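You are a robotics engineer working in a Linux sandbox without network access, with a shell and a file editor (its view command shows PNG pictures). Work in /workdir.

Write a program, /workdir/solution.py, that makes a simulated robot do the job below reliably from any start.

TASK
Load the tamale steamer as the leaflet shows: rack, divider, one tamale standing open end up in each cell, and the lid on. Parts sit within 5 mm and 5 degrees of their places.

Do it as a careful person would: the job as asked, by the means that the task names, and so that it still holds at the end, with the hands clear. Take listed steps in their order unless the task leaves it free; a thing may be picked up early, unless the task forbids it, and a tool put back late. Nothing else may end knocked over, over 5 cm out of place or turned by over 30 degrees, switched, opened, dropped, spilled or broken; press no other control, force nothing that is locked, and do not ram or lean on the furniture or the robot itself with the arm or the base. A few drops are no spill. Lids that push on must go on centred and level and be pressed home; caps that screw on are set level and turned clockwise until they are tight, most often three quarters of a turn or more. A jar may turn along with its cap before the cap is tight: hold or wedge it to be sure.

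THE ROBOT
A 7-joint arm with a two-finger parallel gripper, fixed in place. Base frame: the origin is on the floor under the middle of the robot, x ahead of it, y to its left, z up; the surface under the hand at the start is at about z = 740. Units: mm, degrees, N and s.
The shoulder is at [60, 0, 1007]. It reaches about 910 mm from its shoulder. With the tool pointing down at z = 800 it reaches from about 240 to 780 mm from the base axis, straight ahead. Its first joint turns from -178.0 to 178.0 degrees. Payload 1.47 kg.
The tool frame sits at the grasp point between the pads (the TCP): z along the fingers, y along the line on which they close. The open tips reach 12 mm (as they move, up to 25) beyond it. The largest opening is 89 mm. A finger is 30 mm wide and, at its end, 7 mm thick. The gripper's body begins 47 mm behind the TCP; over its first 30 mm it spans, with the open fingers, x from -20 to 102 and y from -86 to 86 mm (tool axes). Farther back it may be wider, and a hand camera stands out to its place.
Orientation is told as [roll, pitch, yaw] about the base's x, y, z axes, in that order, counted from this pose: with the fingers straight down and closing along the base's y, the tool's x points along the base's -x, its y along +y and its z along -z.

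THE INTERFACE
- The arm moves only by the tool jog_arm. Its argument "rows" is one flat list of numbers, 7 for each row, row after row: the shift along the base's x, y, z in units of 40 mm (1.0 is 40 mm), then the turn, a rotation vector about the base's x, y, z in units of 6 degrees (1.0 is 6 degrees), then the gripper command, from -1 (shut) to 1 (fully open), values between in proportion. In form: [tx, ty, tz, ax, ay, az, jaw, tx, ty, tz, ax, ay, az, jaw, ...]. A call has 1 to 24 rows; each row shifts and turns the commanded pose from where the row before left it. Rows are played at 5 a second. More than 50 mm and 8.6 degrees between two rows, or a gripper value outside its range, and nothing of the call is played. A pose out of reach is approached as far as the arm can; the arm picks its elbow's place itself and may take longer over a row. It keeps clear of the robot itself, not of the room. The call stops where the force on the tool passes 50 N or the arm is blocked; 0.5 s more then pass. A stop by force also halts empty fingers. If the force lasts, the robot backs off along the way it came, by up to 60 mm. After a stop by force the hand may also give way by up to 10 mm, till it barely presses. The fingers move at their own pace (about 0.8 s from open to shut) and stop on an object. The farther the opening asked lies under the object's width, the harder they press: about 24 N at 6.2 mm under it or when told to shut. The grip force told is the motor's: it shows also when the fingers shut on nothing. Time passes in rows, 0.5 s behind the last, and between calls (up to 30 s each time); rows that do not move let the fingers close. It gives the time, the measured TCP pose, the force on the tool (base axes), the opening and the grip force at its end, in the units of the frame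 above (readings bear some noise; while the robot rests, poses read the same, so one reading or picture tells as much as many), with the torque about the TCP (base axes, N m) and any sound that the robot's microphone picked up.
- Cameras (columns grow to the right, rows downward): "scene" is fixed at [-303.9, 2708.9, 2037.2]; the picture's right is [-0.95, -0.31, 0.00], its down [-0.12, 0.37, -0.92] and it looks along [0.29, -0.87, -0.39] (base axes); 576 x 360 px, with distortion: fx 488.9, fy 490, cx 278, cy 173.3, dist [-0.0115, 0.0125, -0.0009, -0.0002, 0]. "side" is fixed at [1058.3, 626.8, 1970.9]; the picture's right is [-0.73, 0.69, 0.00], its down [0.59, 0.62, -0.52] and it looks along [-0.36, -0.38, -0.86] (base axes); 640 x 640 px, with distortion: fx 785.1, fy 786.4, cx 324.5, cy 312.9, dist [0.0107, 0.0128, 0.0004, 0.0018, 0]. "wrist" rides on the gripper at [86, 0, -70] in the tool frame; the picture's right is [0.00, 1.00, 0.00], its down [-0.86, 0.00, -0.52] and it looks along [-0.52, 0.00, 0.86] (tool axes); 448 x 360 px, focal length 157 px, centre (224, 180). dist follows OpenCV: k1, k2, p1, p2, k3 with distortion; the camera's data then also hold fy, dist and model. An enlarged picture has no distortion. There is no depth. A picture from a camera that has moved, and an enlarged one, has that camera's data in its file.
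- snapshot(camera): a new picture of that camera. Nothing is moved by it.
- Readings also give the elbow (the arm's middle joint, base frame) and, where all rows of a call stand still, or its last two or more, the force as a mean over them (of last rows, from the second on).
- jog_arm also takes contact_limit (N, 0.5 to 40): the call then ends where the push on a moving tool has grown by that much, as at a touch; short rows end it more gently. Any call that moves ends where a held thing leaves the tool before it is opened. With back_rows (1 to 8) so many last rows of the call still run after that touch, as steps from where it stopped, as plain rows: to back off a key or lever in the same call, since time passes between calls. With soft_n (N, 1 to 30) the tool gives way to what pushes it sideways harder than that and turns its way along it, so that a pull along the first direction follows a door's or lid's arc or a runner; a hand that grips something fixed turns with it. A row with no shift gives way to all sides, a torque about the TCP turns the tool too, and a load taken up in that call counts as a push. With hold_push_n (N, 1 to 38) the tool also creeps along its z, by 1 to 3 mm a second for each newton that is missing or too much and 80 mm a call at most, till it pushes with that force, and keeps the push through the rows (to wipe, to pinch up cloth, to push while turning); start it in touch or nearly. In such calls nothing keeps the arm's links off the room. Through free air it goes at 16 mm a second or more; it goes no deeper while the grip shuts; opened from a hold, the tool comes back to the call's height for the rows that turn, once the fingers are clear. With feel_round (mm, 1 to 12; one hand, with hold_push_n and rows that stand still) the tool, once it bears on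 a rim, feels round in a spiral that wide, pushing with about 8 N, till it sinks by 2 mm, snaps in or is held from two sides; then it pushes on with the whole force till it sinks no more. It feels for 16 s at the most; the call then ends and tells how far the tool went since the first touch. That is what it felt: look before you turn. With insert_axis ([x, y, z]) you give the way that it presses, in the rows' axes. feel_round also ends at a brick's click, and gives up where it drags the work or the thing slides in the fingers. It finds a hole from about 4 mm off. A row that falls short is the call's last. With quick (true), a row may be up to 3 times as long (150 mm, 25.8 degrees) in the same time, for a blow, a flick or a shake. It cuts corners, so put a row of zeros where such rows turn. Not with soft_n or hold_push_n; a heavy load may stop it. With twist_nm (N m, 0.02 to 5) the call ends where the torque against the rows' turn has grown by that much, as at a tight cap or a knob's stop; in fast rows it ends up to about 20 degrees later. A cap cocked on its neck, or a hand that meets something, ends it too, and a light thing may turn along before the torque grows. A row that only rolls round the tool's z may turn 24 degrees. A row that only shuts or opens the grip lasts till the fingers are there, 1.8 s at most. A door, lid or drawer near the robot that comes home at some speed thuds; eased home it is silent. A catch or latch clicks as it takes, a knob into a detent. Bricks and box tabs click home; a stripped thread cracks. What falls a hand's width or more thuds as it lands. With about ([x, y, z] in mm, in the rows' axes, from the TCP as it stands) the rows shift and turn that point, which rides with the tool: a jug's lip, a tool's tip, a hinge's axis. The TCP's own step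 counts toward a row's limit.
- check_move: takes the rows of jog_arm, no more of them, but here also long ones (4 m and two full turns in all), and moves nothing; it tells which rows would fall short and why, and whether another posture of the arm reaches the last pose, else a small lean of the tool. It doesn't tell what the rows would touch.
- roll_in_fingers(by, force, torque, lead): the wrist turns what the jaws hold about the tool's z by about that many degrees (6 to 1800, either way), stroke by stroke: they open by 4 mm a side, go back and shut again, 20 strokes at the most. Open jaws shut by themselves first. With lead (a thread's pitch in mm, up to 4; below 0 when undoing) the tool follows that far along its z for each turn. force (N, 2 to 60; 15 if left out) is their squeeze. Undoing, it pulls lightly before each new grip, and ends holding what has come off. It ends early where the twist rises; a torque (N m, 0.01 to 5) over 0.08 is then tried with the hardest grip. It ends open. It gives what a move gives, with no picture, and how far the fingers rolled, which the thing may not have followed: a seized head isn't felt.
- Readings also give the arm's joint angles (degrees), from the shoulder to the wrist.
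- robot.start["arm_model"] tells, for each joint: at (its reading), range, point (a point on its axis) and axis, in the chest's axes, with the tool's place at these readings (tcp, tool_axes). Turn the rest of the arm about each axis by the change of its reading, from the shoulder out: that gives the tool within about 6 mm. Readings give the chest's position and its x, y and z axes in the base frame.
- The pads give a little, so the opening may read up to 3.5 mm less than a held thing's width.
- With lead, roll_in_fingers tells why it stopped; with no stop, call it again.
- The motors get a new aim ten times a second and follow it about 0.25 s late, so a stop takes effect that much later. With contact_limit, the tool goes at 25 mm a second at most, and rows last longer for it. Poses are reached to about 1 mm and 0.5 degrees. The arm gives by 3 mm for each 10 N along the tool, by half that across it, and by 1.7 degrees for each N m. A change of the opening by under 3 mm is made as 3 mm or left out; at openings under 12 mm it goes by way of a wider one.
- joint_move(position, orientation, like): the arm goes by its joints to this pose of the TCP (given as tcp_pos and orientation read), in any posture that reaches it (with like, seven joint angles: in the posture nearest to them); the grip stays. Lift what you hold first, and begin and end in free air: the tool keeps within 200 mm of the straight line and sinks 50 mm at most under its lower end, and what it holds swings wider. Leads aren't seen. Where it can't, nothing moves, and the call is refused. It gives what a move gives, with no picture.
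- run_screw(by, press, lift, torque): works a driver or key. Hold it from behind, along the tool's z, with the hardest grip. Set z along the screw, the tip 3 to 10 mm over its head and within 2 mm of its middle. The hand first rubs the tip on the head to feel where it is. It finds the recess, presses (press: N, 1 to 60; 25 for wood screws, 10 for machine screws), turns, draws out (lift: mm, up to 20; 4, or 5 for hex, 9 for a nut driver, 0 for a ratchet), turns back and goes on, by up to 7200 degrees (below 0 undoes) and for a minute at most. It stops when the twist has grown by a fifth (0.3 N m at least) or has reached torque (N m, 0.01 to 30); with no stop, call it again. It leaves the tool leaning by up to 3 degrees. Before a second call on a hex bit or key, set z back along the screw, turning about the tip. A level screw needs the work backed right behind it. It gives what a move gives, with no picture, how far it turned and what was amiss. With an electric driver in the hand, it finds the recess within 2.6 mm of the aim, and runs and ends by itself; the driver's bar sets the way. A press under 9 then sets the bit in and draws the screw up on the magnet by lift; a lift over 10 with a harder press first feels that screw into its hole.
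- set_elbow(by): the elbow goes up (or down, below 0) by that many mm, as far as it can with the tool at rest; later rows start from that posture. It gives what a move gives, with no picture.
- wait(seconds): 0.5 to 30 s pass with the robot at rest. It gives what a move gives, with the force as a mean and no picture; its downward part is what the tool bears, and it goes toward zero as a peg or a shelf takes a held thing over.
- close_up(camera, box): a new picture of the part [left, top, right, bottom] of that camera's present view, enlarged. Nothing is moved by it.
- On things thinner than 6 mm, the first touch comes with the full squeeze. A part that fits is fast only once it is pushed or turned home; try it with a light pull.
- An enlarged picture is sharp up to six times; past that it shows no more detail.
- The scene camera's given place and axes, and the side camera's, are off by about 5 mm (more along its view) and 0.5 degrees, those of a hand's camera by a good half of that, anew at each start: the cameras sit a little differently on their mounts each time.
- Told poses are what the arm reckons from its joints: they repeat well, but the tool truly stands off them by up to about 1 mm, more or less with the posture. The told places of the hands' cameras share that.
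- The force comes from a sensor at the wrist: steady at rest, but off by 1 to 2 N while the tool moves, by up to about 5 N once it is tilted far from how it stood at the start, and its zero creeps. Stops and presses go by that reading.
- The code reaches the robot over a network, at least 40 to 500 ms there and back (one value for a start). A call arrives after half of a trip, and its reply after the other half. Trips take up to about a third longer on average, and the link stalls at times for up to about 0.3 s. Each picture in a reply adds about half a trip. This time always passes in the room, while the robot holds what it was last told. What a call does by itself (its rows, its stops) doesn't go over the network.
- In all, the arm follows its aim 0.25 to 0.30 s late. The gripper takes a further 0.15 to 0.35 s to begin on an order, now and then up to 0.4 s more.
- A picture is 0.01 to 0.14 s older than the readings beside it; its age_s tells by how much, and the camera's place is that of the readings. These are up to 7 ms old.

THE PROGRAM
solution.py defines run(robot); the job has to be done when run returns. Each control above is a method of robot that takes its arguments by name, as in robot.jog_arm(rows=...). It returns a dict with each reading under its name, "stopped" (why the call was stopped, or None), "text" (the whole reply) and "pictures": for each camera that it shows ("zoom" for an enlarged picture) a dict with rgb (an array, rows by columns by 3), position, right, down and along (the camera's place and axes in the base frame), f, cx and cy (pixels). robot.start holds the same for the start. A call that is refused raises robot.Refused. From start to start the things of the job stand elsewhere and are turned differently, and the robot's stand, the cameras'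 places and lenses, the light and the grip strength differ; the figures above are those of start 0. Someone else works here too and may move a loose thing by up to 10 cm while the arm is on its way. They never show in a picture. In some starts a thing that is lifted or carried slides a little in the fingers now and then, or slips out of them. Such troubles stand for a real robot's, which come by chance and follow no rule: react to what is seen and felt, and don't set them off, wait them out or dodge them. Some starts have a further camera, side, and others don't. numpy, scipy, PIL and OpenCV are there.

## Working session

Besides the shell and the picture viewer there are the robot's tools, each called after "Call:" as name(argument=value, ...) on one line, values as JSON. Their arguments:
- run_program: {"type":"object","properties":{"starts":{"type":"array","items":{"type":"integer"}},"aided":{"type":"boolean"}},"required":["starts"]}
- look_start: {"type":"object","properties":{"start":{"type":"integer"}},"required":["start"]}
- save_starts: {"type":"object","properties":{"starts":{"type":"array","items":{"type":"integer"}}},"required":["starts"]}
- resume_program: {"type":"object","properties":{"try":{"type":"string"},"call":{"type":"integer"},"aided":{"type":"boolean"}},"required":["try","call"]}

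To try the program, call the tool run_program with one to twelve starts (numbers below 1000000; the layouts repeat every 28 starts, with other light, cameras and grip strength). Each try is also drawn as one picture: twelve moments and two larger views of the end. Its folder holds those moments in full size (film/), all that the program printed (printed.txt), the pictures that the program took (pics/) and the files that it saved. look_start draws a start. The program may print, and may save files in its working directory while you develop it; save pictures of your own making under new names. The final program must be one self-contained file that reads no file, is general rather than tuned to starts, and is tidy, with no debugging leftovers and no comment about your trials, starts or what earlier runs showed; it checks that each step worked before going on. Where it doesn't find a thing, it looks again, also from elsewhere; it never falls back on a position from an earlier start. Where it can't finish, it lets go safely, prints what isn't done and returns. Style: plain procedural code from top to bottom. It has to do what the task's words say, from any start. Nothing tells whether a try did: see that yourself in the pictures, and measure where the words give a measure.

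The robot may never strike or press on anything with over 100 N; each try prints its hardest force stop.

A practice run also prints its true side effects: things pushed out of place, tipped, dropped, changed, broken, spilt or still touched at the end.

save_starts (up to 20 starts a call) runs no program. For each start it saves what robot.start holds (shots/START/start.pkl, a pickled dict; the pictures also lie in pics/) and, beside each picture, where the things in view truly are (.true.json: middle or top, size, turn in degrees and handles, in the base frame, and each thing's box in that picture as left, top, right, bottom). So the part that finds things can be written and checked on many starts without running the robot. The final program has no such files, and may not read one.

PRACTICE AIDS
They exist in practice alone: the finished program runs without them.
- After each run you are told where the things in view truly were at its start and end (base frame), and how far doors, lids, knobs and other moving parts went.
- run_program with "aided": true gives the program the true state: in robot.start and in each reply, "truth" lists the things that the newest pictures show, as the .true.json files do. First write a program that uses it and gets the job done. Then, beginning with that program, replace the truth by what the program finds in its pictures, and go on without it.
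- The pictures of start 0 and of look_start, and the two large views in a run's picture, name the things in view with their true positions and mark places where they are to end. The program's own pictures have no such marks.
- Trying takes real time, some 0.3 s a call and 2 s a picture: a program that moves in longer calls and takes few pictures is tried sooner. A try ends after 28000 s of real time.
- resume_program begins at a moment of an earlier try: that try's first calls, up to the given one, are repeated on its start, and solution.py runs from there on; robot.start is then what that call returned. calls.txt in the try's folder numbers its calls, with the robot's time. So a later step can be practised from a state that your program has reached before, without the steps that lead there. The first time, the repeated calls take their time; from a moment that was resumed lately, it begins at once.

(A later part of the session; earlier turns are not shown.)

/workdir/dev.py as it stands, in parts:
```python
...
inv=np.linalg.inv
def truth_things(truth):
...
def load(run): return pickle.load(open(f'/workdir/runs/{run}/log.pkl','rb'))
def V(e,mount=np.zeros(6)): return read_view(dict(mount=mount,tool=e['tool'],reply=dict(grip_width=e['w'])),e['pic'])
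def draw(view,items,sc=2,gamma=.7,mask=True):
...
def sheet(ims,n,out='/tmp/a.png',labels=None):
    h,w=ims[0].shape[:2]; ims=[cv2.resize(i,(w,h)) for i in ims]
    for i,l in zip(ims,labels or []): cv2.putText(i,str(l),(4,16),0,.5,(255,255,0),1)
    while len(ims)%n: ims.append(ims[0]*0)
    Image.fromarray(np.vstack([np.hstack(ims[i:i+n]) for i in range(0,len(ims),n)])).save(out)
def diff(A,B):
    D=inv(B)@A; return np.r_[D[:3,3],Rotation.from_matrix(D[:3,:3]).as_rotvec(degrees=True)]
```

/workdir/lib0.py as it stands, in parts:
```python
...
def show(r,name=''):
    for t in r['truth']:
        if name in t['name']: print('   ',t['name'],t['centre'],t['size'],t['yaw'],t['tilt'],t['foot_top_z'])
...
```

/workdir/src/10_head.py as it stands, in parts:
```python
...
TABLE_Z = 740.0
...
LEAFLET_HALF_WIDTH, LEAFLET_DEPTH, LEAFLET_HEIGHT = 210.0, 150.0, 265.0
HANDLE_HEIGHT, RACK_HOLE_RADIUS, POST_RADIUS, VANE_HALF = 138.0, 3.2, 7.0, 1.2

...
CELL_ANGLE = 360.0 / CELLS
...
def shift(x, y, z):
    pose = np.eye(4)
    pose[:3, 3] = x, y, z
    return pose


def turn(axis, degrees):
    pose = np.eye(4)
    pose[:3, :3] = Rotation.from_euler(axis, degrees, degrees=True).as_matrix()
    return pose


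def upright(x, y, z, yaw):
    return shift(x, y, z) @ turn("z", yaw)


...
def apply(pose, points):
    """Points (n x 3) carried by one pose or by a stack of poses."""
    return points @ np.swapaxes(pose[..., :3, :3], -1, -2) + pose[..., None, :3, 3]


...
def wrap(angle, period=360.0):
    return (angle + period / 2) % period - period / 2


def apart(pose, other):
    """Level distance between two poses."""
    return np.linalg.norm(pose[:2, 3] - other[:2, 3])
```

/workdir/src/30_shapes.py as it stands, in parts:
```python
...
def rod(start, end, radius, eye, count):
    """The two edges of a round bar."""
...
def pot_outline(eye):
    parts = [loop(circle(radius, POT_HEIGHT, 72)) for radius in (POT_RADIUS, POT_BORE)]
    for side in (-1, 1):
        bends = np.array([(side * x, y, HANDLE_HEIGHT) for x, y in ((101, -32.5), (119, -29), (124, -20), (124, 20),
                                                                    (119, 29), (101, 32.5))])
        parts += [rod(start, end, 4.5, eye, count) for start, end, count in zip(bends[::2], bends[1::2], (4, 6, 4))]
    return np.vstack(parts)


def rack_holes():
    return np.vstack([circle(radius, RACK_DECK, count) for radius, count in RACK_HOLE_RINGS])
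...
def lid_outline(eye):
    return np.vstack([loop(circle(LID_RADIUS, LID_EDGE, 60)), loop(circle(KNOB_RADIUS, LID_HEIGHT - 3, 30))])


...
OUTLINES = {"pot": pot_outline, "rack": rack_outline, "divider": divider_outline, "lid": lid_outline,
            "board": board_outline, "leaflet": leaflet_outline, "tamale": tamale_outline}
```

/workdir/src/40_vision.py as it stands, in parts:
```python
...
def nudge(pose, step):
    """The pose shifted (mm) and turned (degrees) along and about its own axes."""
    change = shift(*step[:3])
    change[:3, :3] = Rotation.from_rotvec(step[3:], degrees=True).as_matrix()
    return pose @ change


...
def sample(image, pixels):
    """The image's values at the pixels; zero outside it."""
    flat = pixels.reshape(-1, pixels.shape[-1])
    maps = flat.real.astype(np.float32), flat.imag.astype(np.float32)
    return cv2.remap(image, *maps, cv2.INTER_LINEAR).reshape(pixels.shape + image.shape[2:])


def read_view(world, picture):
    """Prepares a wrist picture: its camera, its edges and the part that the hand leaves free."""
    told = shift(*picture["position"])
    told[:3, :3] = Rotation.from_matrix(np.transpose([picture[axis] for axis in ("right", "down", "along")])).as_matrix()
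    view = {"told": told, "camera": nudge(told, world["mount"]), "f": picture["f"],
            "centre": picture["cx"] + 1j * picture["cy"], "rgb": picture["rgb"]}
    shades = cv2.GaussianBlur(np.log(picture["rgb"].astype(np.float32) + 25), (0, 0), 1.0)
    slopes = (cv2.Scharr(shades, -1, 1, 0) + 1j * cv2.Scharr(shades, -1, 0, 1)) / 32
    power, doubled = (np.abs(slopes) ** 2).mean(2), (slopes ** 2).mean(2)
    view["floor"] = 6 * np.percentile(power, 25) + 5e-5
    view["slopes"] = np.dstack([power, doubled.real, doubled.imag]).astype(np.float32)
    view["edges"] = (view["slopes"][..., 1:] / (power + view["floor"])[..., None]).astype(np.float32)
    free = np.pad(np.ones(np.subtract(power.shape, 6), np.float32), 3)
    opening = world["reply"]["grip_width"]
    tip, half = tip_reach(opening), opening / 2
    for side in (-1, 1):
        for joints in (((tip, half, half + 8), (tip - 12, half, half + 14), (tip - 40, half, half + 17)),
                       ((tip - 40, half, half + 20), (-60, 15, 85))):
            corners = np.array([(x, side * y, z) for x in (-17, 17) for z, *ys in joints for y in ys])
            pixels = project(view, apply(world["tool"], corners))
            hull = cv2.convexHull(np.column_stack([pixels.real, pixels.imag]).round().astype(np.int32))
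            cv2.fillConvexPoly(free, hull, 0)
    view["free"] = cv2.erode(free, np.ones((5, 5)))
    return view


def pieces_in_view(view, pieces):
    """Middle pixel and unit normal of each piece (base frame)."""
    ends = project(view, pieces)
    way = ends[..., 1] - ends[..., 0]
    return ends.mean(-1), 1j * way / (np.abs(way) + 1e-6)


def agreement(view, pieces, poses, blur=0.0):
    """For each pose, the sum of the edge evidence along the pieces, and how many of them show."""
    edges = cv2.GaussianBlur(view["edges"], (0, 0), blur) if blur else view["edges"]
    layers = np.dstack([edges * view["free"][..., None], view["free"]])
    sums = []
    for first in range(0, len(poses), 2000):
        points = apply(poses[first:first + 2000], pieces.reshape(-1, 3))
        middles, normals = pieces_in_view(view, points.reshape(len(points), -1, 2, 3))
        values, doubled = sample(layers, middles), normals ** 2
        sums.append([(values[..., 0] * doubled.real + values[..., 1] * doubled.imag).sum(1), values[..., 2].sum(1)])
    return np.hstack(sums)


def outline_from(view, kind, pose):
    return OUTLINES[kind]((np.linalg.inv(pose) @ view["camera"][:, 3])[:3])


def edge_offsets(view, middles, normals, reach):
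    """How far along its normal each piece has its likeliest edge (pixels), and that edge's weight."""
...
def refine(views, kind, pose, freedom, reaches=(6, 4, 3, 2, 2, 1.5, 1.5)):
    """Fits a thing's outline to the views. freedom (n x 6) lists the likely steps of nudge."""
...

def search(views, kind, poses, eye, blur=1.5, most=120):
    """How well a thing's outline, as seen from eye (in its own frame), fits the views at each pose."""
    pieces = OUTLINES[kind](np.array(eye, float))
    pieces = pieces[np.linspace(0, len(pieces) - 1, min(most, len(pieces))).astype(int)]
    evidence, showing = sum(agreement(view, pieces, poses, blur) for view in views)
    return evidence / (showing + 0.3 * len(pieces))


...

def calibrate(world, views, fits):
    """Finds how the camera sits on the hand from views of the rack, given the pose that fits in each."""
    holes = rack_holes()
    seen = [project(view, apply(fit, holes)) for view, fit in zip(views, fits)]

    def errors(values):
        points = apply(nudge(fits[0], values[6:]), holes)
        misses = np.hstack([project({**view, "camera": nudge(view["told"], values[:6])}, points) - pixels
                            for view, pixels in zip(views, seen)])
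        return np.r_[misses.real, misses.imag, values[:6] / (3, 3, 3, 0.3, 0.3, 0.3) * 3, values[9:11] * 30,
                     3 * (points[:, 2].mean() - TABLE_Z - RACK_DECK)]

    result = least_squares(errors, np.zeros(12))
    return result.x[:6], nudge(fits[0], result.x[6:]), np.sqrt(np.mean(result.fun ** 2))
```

View /tmp/a.png

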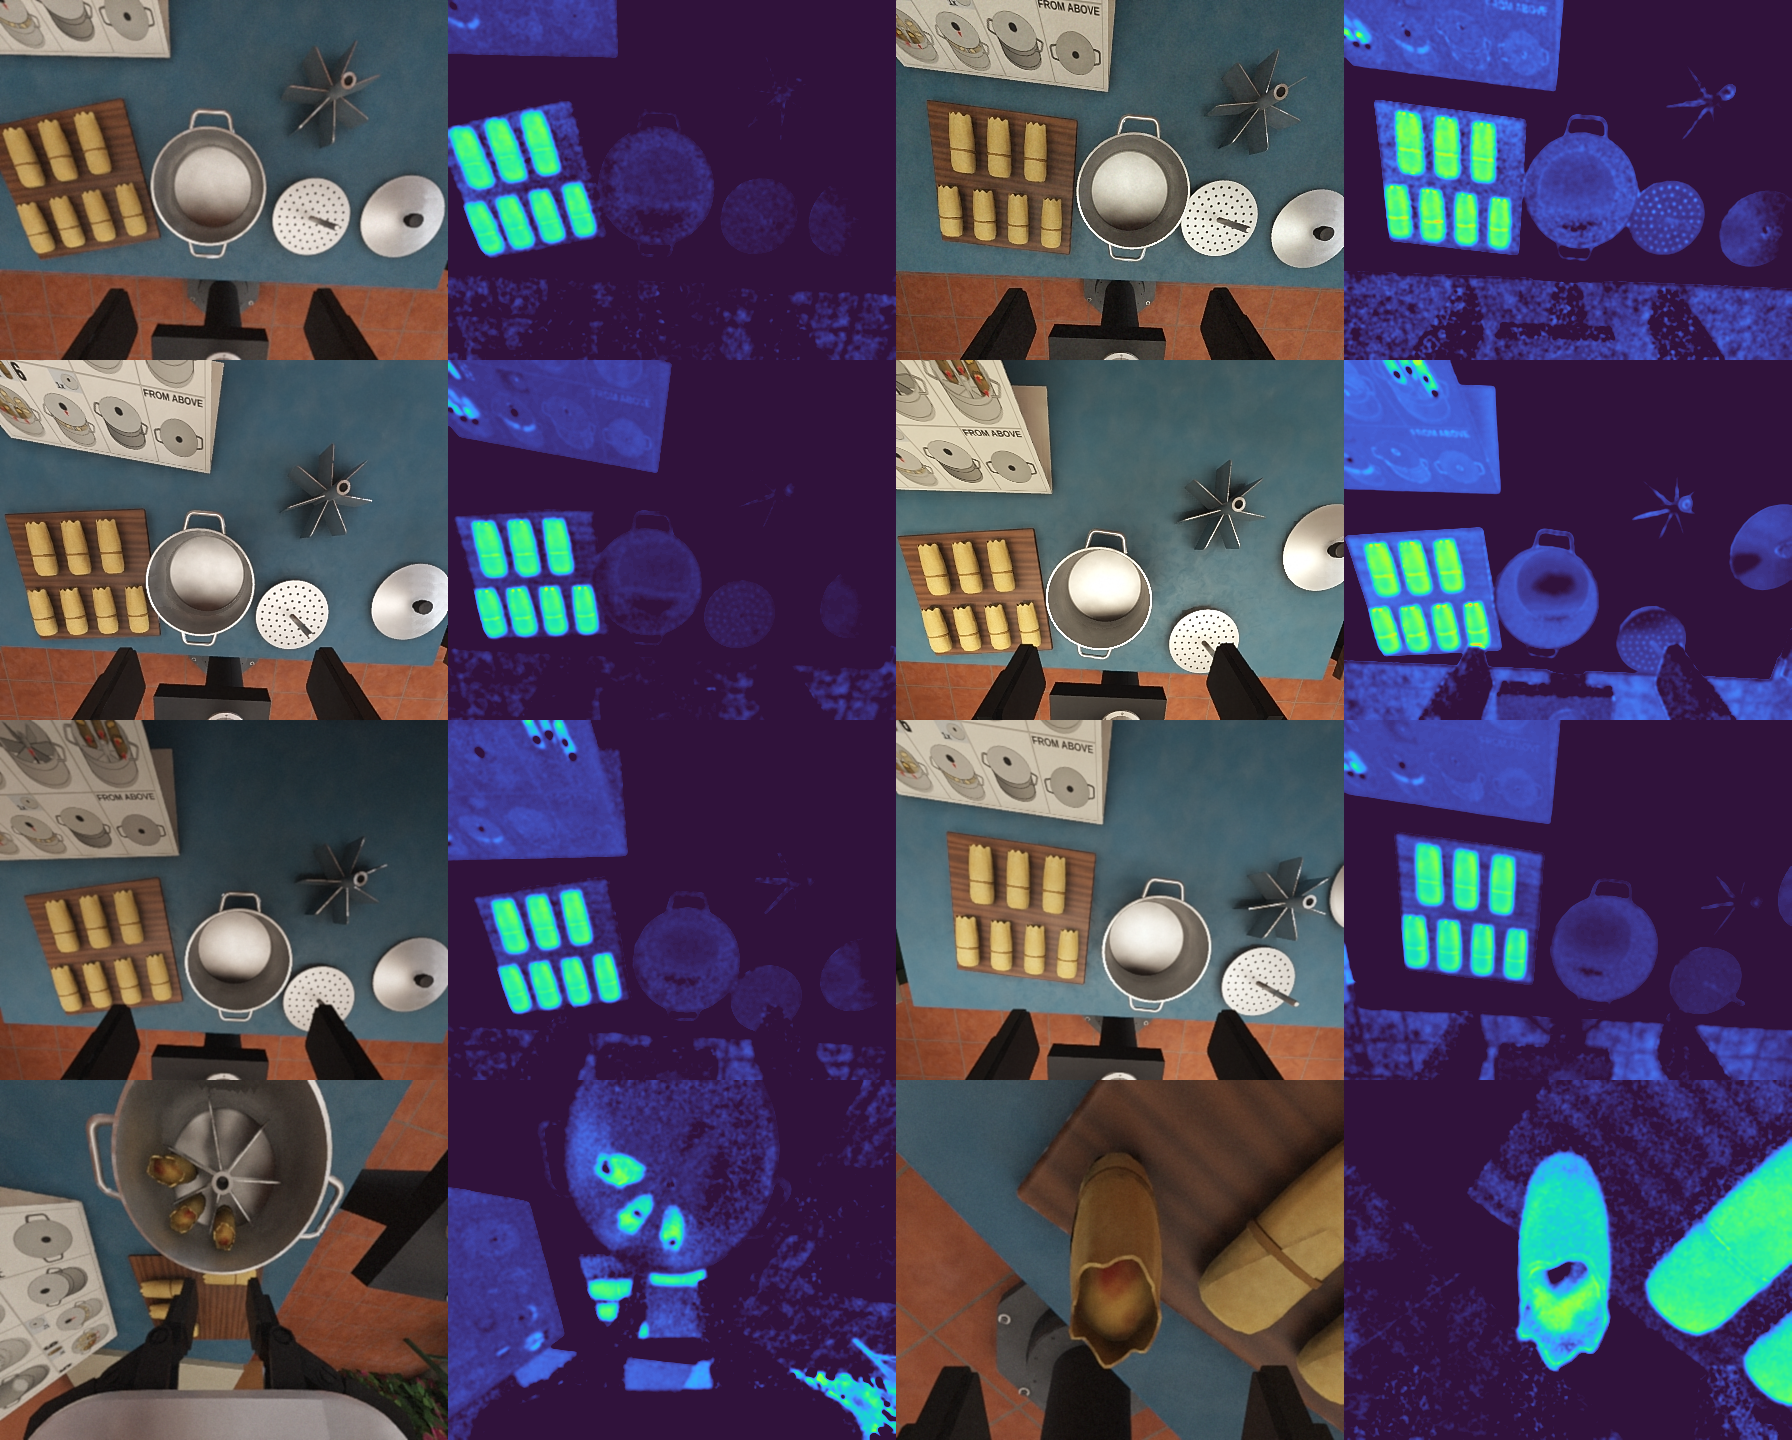

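```bash
cd /workdir && python3 - <<'E'
s=open('src/40_vision.py').read()
a=s.index("def agreement"); b=s.index("def outline_from")
s=s[:a]+'''def agreement(view, pieces, offsets, blur=0.0):
    """For each offset of the pieces, the sum of the edge evidence along them and how many of them show."""
    if blur not in view["layers"]:
        edges = cv2.GaussianBlur(view["edges"], (0, 0), blur) if blur else view["edges"]
        view["layers"][blur] = np.dstack([edges * view["free"][..., None], view["free"]])
    sums = []
    for first in range(0, len(offsets), 500):
        middles, normals = pieces_in_view(view, pieces + offsets[first:first + 500, None, None])
        values, doubled = sample(view["layers"][blur], middles), normals ** 2
        sums.append([(values[..., 0] * doubled.real + values[..., 1] * doubled.imag).sum(1), values[..., 2].sum(1)])
    return np.hstack(sums)


'''+s[b:]
s=s.replace('''"rgb": picture["rgb"]}''','''"rgb": picture["rgb"], "layers": {}}''')
s=s.replace('''    free = np.pad(''','''    red, green, blue = np.moveaxis(cv2.GaussianBlur(np.log(picture["rgb"].astype(np.float32) + 10), (0, 0), 1.2), 2, 0)
    view["yellow"] = green - blue - 0.6 * np.abs(red - green)
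    free = np.pad(''')
a=s.index("def search"); b=s.index("def calibrate")
s=s[:a]+'''def match(views, kind, pose, offsets=np.zeros((1, 3)), blur=0.0, most=400, eye=None):
    """How well a thing's outline fits the views (0 to 1) at each offset from a pose."""
    evidence, showing, count = 0, 0, 0
    for view in views:
        pieces = outline_from(view, kind, pose) if eye is None else OUTLINES[kind](eye @ pose[:3, :3])
        pieces = pieces[np.linspace(0, len(pieces) - 1, min(most, len(pieces))).astype(int)]
        sums = agreement(view, apply(pose, pieces), offsets, blur)
        evidence, showing, count = evidence + sums[0], showing + sums[1], max(count, len(pieces))
    return evidence / (showing + 0.25 * count) * 1.25


def grid(reach, step, axes=((1, 0, 0), (0, 1, 0))):
    """Offsets that fill a disc in the plane of two axes."""
    steps = np.arange(-(reach // step), reach // step + 1) * step
    pairs = np.stack(np.meshgrid(steps, steps), -1).reshape(-1, 2)
    return pairs[np.hypot(*pairs.T) <= reach] @ np.array(axes, float)


def best_fit(views, kind, guesses, offsets, freedom, keep=3, blur=2.0):
    """Tries each guess at each offset and refines the best few. Returns the best pose and how well it fits."""
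    scores = np.array([match(views, kind, guess, offsets, blur, 100) for guess in guesses])
    fits = [refine(views, kind, shift(*offsets[scores[k].argmax()]) @ guesses[k], freedom)
            for k in np.argsort(-scores.max(1))[:keep]]
    qualities = [match(views, kind, fit)[0] for fit in fits]
    return fits[np.argmax(qualities)], max(qualities)


def sweep_table(views, kind, yaws, step, blur):
    """Searches the whole table for an upright thing. Returns its likeliest poses, well apart."""
    places = grid(900, step) + (60, 0, TABLE_Z)
    places = places[(places[:, 0] > 180) & (np.hypot(places[:, 0], places[:, 1]) > 260)]
    scores = np.array([match(views, kind, turn("z", yaw), places, blur, 56, np.array([0, 0, 1e4])) for yaw in yaws])
    poses = []
    for _ in range(6):
        k, place = np.unravel_index(scores.argmax(), scores.shape)
        poses.append(upright(*places[place], yaws[k]))
        scores[:, np.linalg.norm(places - places[place], axis=1) < 35] = -1
    return poses


'''+s[b:]
open('src/40_vision.py','w').write(s)
E
cat >> dev.py <<'E'
def all_truth(run):
    T={}
    for e in load(run)[:4][::-1]: T.update({k:v for k,v in truth_things(e['truth']).items() if 'tamale' not in k})
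    st=int(run.split('start')[1])%28
    for f in glob.glob(f'/workdir/shots/{st}/pics/*.true.json'):
        import json; j=json.load(open(f)); j=j if isinstance(j,list) else j.get('things',[])
        for k,v in truth_things([t for t in j if t['name'].split()[-1] in('board','leaflet')]).items(): T.setdefault(k,v)
    return T
RUNS=['009_start8','009_start1','010_start2']+[r.split('/')[-1] for r in sorted(glob.glob('/workdir/runs/011_*'))]
E
cat > /tmp/t.py <<'E'
exec(open('/workdir/dev.py').read())
SW={'pot':([0],6,1.5),'rack':([0],6,1.5),'lid':([0],6,1.5),'divider':(np.arange(0,51,7.4),7,1.5),'board':(np.arange(-30,31,5),12,3),'leaflet':(np.arange(-30,31,5),12,3)}
for run in RUNS[int(sys.argv[1])::2]:
    views=[V(e) for e in load(run) if e['tag']=='survey']; T=all_truth(run); out=run[4:]
    for kind,(yaws,step,blur) in SW.items():
        t0=time.time(); P=sweep_table(views,kind,yaws,step,blur); t1=time.time()
        F=[best_fit(views,kind,[p@turn('z',a) for a in ((-4,0,4) if kind!='pot' else range(-30,31,4))],grid(step*1.5,step/3),np.diag([10,10,3,.1,.1,5.]),keep=1,blur=1) for p in P]
        F.sort(key=lambda f:-f[1]); p,q=F[0]; q2=max([f[1] for f in F if apart(f[0],p)>30] or [0])
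        d=diff(p,T[kind]) if kind in T else np.full(6,np.nan)
        out+=f' | {kind[:4]} {q:.2f}/{q2:.2f} {np.hypot(*d[:2]):.0f},{d[2]:.0f},{wrap(d[5],CELL_ANGLE if kind=="divider" else 90) if kind not in("lid","rack") else 0:.0f}'
        if run in RUNS[:2]: out+=f' ({t1-t0:.1f}s {time.time()-t1:.1f}s)'
    print(out,flush=True)
E
export OMP_NUM_THREADS=1 OPENBLAS_NUM_THREADS=1; python3 /tmp/t.py 0 > /tmp/o0 2>&1 & python3 /tmp/t.py 1 > /tmp/o1 2>&1; wait; cat /tmp/o0 /tmp/o1
```

```text
start8 | pot 1.01/0.28 5,0,1 (0.6s 0.7s) | rack 0.43/0.08 4,-0,0 (0.8s 0.2s) | lid 1.05/0.43 5,1,0 (0.6s 0.3s) | divi 0.75/0.24 6,2,2 (6.0s 0.3s) | boar 0.91/0.69 nan,nan,nan (2.2s 0.1s) | leaf 0.96/0.78 nan,nan,nan (2.1s 0.1s)
start2 | pot 0.89/0.37 7,-1,-1 | rack 0.47/0.11 7,-3,0 | lid 0.98/0.49 7,-0,0 | divi 0.73/0.25 6,-0,-0 | boar 0.96/0.64 9,-2,-0 | leaf 0.97/0.86 4,-5,-0
start10 | pot 0.96/0.30 4,1,0 | rack 0.44/0.09 3,-0,0 | lid 1.01/0.56 4,2,0 | divi 0.76/0.30 4,2,-0 | boar 0.97/0.76 4,-1,0 | leaf 1.06/0.79 nan,nan,nan
start12 | pot 0.98/0.30 2,1,-0 | rack 0.46/0.18 1,-1,0 | lid 0.89/0.51 3,2,0 | divi 0.76/0.28 4,-1,-1 | boar 0.94/0.73 nan,nan,nan | leaf 1.03/0.92 nan,nan,nan
start3 | pot 0.95/0.24 3,-5,-0 | rack 0.42/0.09 4,-5,0 | lid 1.07/0.49 4,-4,0 | divi 0.76/0.24 2,-2,-0 | boar 0.92/0.69 nan,nan,nan | leaf 0.98/0.82 nan,nan,nan
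start4 | pot 0.97/0.29 3,-0,0 | rack 0.61/0.06 5,1,0 | lid 1.05/0.64 5,4,0 | divi 0.71/0.22 6,1,-1 | boar 0.86/0.79 nan,nan,nan | leaf 0.99/0.76 nan,nan,nan
start6 | pot 0.95/0.33 5,2,-0 | rack 0.39/0.10 7,1,0 | lid 1.01/0.55 6,5,0 | divi 0.71/0.24 7,2,1 | boar 0.93/0.72 nan,nan,nan | leaf 0.92/0.81 nan,nan,nan
start9 | pot 1.01/0.34 2,0,0 | rack 0.48/0.11 2,-2,0 | lid 0.98/0.49 3,2,0 | divi 0.76/0.24 5,0,0 | boar 0.92/0.80 4,-1,-0 | leaf 1.01/0.89 nan,nan,nan
start1 | pot 0.97/0.29 2,-0,1 (0.6s 0.9s) | rack 0.44/0.10 2,-0,0 (0.6s 0.2s) | lid 1.02/0.40 3,3,0 (0.5s 0.1s) | divi 0.73/0.21 3,-0,1 (3.0s 0.3s) | boar 0.88/0.77 nan,nan,nan (3.0s 0.1s) | leaf 1.03/0.89 nan,nan,nan (2.6s 0.1s)
start0 | pot 1.02/0.31 2,-1,1 | rack 0.49/0.10 2,-2,0 | lid 1.06/0.55 2,-0,0 | divi 0.82/0.23 2,-2,-0 | boar 0.91/0.76 1,-4,-0 | leaf 1.05/0.91 nan,nan,nan
start11 | pot 0.98/0.29 1,-1,-1 | rack 0.45/0.09 1,2,0 | lid 1.00/0.43 2,5,0 | divi 0.70/0.21 0,0,-1 | boar 0.93/0.83 2,-4,-0 | leaf 1.05/0.83 nan,nan,nan
start13 | pot 1.01/0.36 1,-3,0 | rack 0.47/0.09 1,-3,0 | lid 1.02/0.51 1,-0,0 | divi 0.78/0.28 2,-3,0 | boar 0.97/0.68 1,-5,-0 | leaf 1.02/0.91 nan,nan,nan
start30 | pot 0.96/0.33 3,-2,-1 | rack 0.70/0.11 3,1,0 | lid 1.03/0.56 0,2,0 | divi 0.75/0.22 3,-2,-1 | boar 1.00/0.64 3,-6,0 | leaf 1.07/0.85 nan,nan,nan
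start5 | pot 0.97/0.32 2,-4,0 | rack 0.50/0.11 3,-6,0 | lid 1.02/0.61 5,-3,0 | divi 0.83/0.26 4,-5,-0 | boar 0.98/0.69 nan,nan,nan | leaf 1.04/0.89 nan,nan,nan
start7 | pot 0.96/0.35 4,-0,0 | rack 0.45/0.16 4,-0,0 | lid 1.04/0.65 5,3,0 | divi 0.66/0.24 5,-1,-1 | boar 0.97/0.67 4,-2,0 | leaf 1.06/0.83 nan,nan,nan
```

```bash
cd /workdir && cat >> dev.py <<'E'
def cal_run(run):
    E=[e for e in load(run) if e['tag']=='rack']; views=[V(e) for e in E]; R=truth_things(E[0]['truth'])['rack']
    fits=[best_fit([v],'rack',[R@turn('z',a) for a in(-2,0,2)],grid(9,1.5),np.diag([5,5,5,1,1,3.]),keep=1,blur=1)[0] for v in views]
    m,p,r=calibrate({},views,fits); return m,diff(p,R),r
def fit_consts(kind,names,groups,freedom,reaches=(4,3,2,2,1.5,1.5)):
    G=globals(); x=np.array([G[n] for n in names],float); x0=x.copy(); n=len(x)
    def setp(x): G.update(zip(names,x))
    for reach in reaches:
        A=np.eye(n)*.3; b=(x0-x)*.3; tot=[]
        for g in groups:
            setp(x); g[1]=refine(g[0],kind,g[1],freedom,(reach+2,reach)); H=np.zeros((n+len(freedom),)*2); H[n:,n:]=np.eye(len(freedom)); h=np.zeros(len(H))
            for v in g[0]:
                setp(x); pc=outline_from(v,kind,g[1]); m0,n0=pieces_in_view(v,apply(g[1],pc)); o,w=edge_offsets(v,m0,n0,reach); J=[]; tot.append([w.mean(),np.sqrt((w*o**2).sum()/(w.sum()+1e-9))])
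                for i in range(n):
                    setp(x+.01*np.eye(n)[i]); m,_=pieces_in_view(v,apply(g[1],outline_from(v,kind,g[1]))); J.append(((m-m0)/n0).real/.01 if len(m)==len(m0) else 0*o)
                for f in freedom: J.append(((pieces_in_view(v,apply(nudge(g[1],f/100),pc))[0]-m0)/n0).real*100)
                J=np.array(J); H+=J*w@J.T; h+=J@(w*o)
            K=H[:n,n:]@inv(H[n:,n:]); A+=H[:n,:n]-K@H[n:,:n]; b+=h[:n]-K@h[n:]
        x=x+np.linalg.solve(A,b)
    setp(x); print(kind,dict(zip(names,x.round(2).tolist())),np.mean(tot,0),np.sqrt(np.diag(inv(A))))
E
sed -i 's/circle(KNOB_RADIUS, LID_HEIGHT - 3, 30)/circle(KNOB_RADIUS, KNOB_EDGE, 30)/' src/30_shapes.py
sed -i 's/^HANDLE_HEIGHT, RACK/KNOB_EDGE = 50.0\nHANDLE_REACH, HANDLE_HALF, HANDLE_RADIUS = 124.0, 32.5, 4.5\nHANDLE_HEIGHT, RACK/' src/10_head.py
python3 - <<'E'
s=open('/workdir/src/30_shapes.py').read()
a=s.index("        bends = "); b=s.index("    return np.vstack(parts)\n\n\ndef rack_holes")
s=s[:a]+'''        bar = [(side * HANDLE_REACH, y, HANDLE_HEIGHT) for y in (-20, 20)]
        parts.append(rod(*bar, HANDLE_RADIUS, eye, 6))
        for y in (-1, 1):
            arm = [(side * x, y * half, HANDLE_HEIGHT) for x, half in ((102, HANDLE_HALF), (118, HANDLE_HALF - HANDLE_TAPER))]
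            parts.append(rod(*arm, HANDLE_RADIUS, eye, 4))
'''+s[b:]
open('/workdir/src/30_shapes.py','w').write(s)
E
sed -i 's/^KNOB_EDGE = 50.0/KNOB_EDGE, HANDLE_TAPER = 50.0, 2.5/' src/10_head.py
cat > /tmp/t.py <<'E'
exec(open('/workdir/dev.py').read())
M={}
for run in ('008_start8','009_start8','009_start1','011_start3','011_start9','011_start12'):
    M[run],d,r=cal_run(run); print(run,M[run],d,round(r,2))
def groups(kind,tags):
    out=[]
    for run in M:
        L=load(run); T=all_truth(run); E=[e for e in L if e['tag'] in tags and e['held'] is None and (kind not in ('pot','divider','rack','lid') or apart(truth_things(e['truth']).get(kind,T[kind]),T[kind])<1.5)]
        views=[V(e,M[run]) for e in E]
        p=T[kind] if kind not in('leaflet','board') else max([best_fit(views,kind,[p@turn('z',a) for a in (-4,0,4)],grid(18,4),np.diag([10,10,.1,.1,.1,5.]),keep=1,blur=1) for p in sweep_table(views,kind,np.arange(-30,31,5),12,3)],key=lambda f:f[1])[0]
        out.append([views,p])
    return out
F=np.diag([2,2,.7,.05,.05,2.]); ims=[]
for kind,names,tags,k in (('pot',['POT_RADIUS','POT_BORE','POT_HEIGHT','HANDLE_HEIGHT','HANDLE_REACH','HANDLE_HALF','HANDLE_TAPER','HANDLE_RADIUS'],('survey','pot','rack in pot','divider in pot'),-1),
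   ('divider',['VANE_RADIUS','VANE_HEIGHT','VANE_HALF','TUBE_RADIUS','TUBE_BORE','TUBE_HEIGHT'],('survey','divider'),-1),
   ('lid',['LID_RADIUS','LID_EDGE','KNOB_RADIUS','KNOB_EDGE'],('survey','lid'),-1),
   ('rack',['RACK_RADIUS','RACK_HOLE_RADIUS','POST_RADIUS'],('rack',),-1),
   ('leaflet',['LEAFLET_DEPTH','LEAFLET_HALF_WIDTH'],('survey',),-1),('board',['BOARD_HALF_X','BOARD_HALF_Y','BOARD_HEIGHT'],('survey',),-1)):
    G=groups(kind,tags); fit_consts(kind,names,G,F if kind not in('leaflet','board') else np.diag([10,10,.1,.1,.1,5.])); ims.append(draw(G[3][0][k],[(kind,G[3][1])],1.5,mask=False))
sheet(ims,3)
E
python3 /tmp/t.py
```

```text
008_start8 [ 1.45  0.88  1.55 -0.06  0.07  0.07] [-0.7  -0.49 -0.4   0.02 -0.21 -0.03] 0.22
009_start8 [ 1.52  0.97  1.57 -0.07  0.06  0.07] [-0.83 -0.59 -0.43 -0.   -0.26 -0.02] 0.19
009_start1 [ 1.35  0.96  0.72 -0.   -0.12  0.33] [-0.74 -1.2  -1.49 -0.2  -0.05  0.07] 0.32
011_start3 [-0.26 -0.12 -5.64 -0.02  0.12 -0.08] [ 2.11 -1.34 -1.61  0.26 -0.26 -0.23] 0.38
011_start9 [-1.16  0.06  1.2  -0.02  0.01  0.13] [-0.23  0.82 -0.88 -0.19 -0.47  0.25] 0.27
011_start12 [-1.48  0.73  2.54 -0.04  0.11 -0.15] [-0.03 -0.3  -0.46  0.04 -0.38  0.2 ] 0.22
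pot {'POT_RADIUS': 96.73, 'POT_BORE': 92.63, 'POT_HEIGHT': 157.86, 'HANDLE_HEIGHT': 139.56, 'HANDLE_REACH': 122.68, 'HANDLE_HALF': 32.46, 'HANDLE_TAPER': 3.88, 'HANDLE_RADIUS': 2.61} [0.59 0.56] [0.04 0.04 0.29 0.31 0.07 0.13 0.22 0.04]
divider {'VANE_RADIUS': 88.42, 'VANE_HEIGHT': 63.74, 'VANE_HALF': 1.26, 'TUBE_RADIUS': 12.33, 'TUBE_BORE': 7.3, 'TUBE_HEIGHT': 109.63} [0.45 0.61] [0.11 0.25 0.03 0.05 0.05 0.26]
lid {'LID_RADIUS': 99.01, 'LID_EDGE': 9.58, 'KNOB_RADIUS': 16.83, 'KNOB_EDGE': 49.53} [0.56 0.41] [0.07 0.37 0.08 0.41]
rack {'RACK_RADIUS': 90.22, 'RACK_HOLE_RADIUS': 2.88, 'POST_RADIUS': 6.89} [0.86 0.32] [0.02 0.01 0.03]
leaflet {'LEAFLET_DEPTH': 148.0, 'LEAFLET_HALF_WIDTH': 212.92} [0.32 0.43] [1.72 1.02]
board {'BOARD_HALF_X': 155.17, 'BOARD_HALF_Y': 160.12, 'BOARD_HEIGHT': 9.77} [0.46 0.61] [0.17 0.17 0.43]
```

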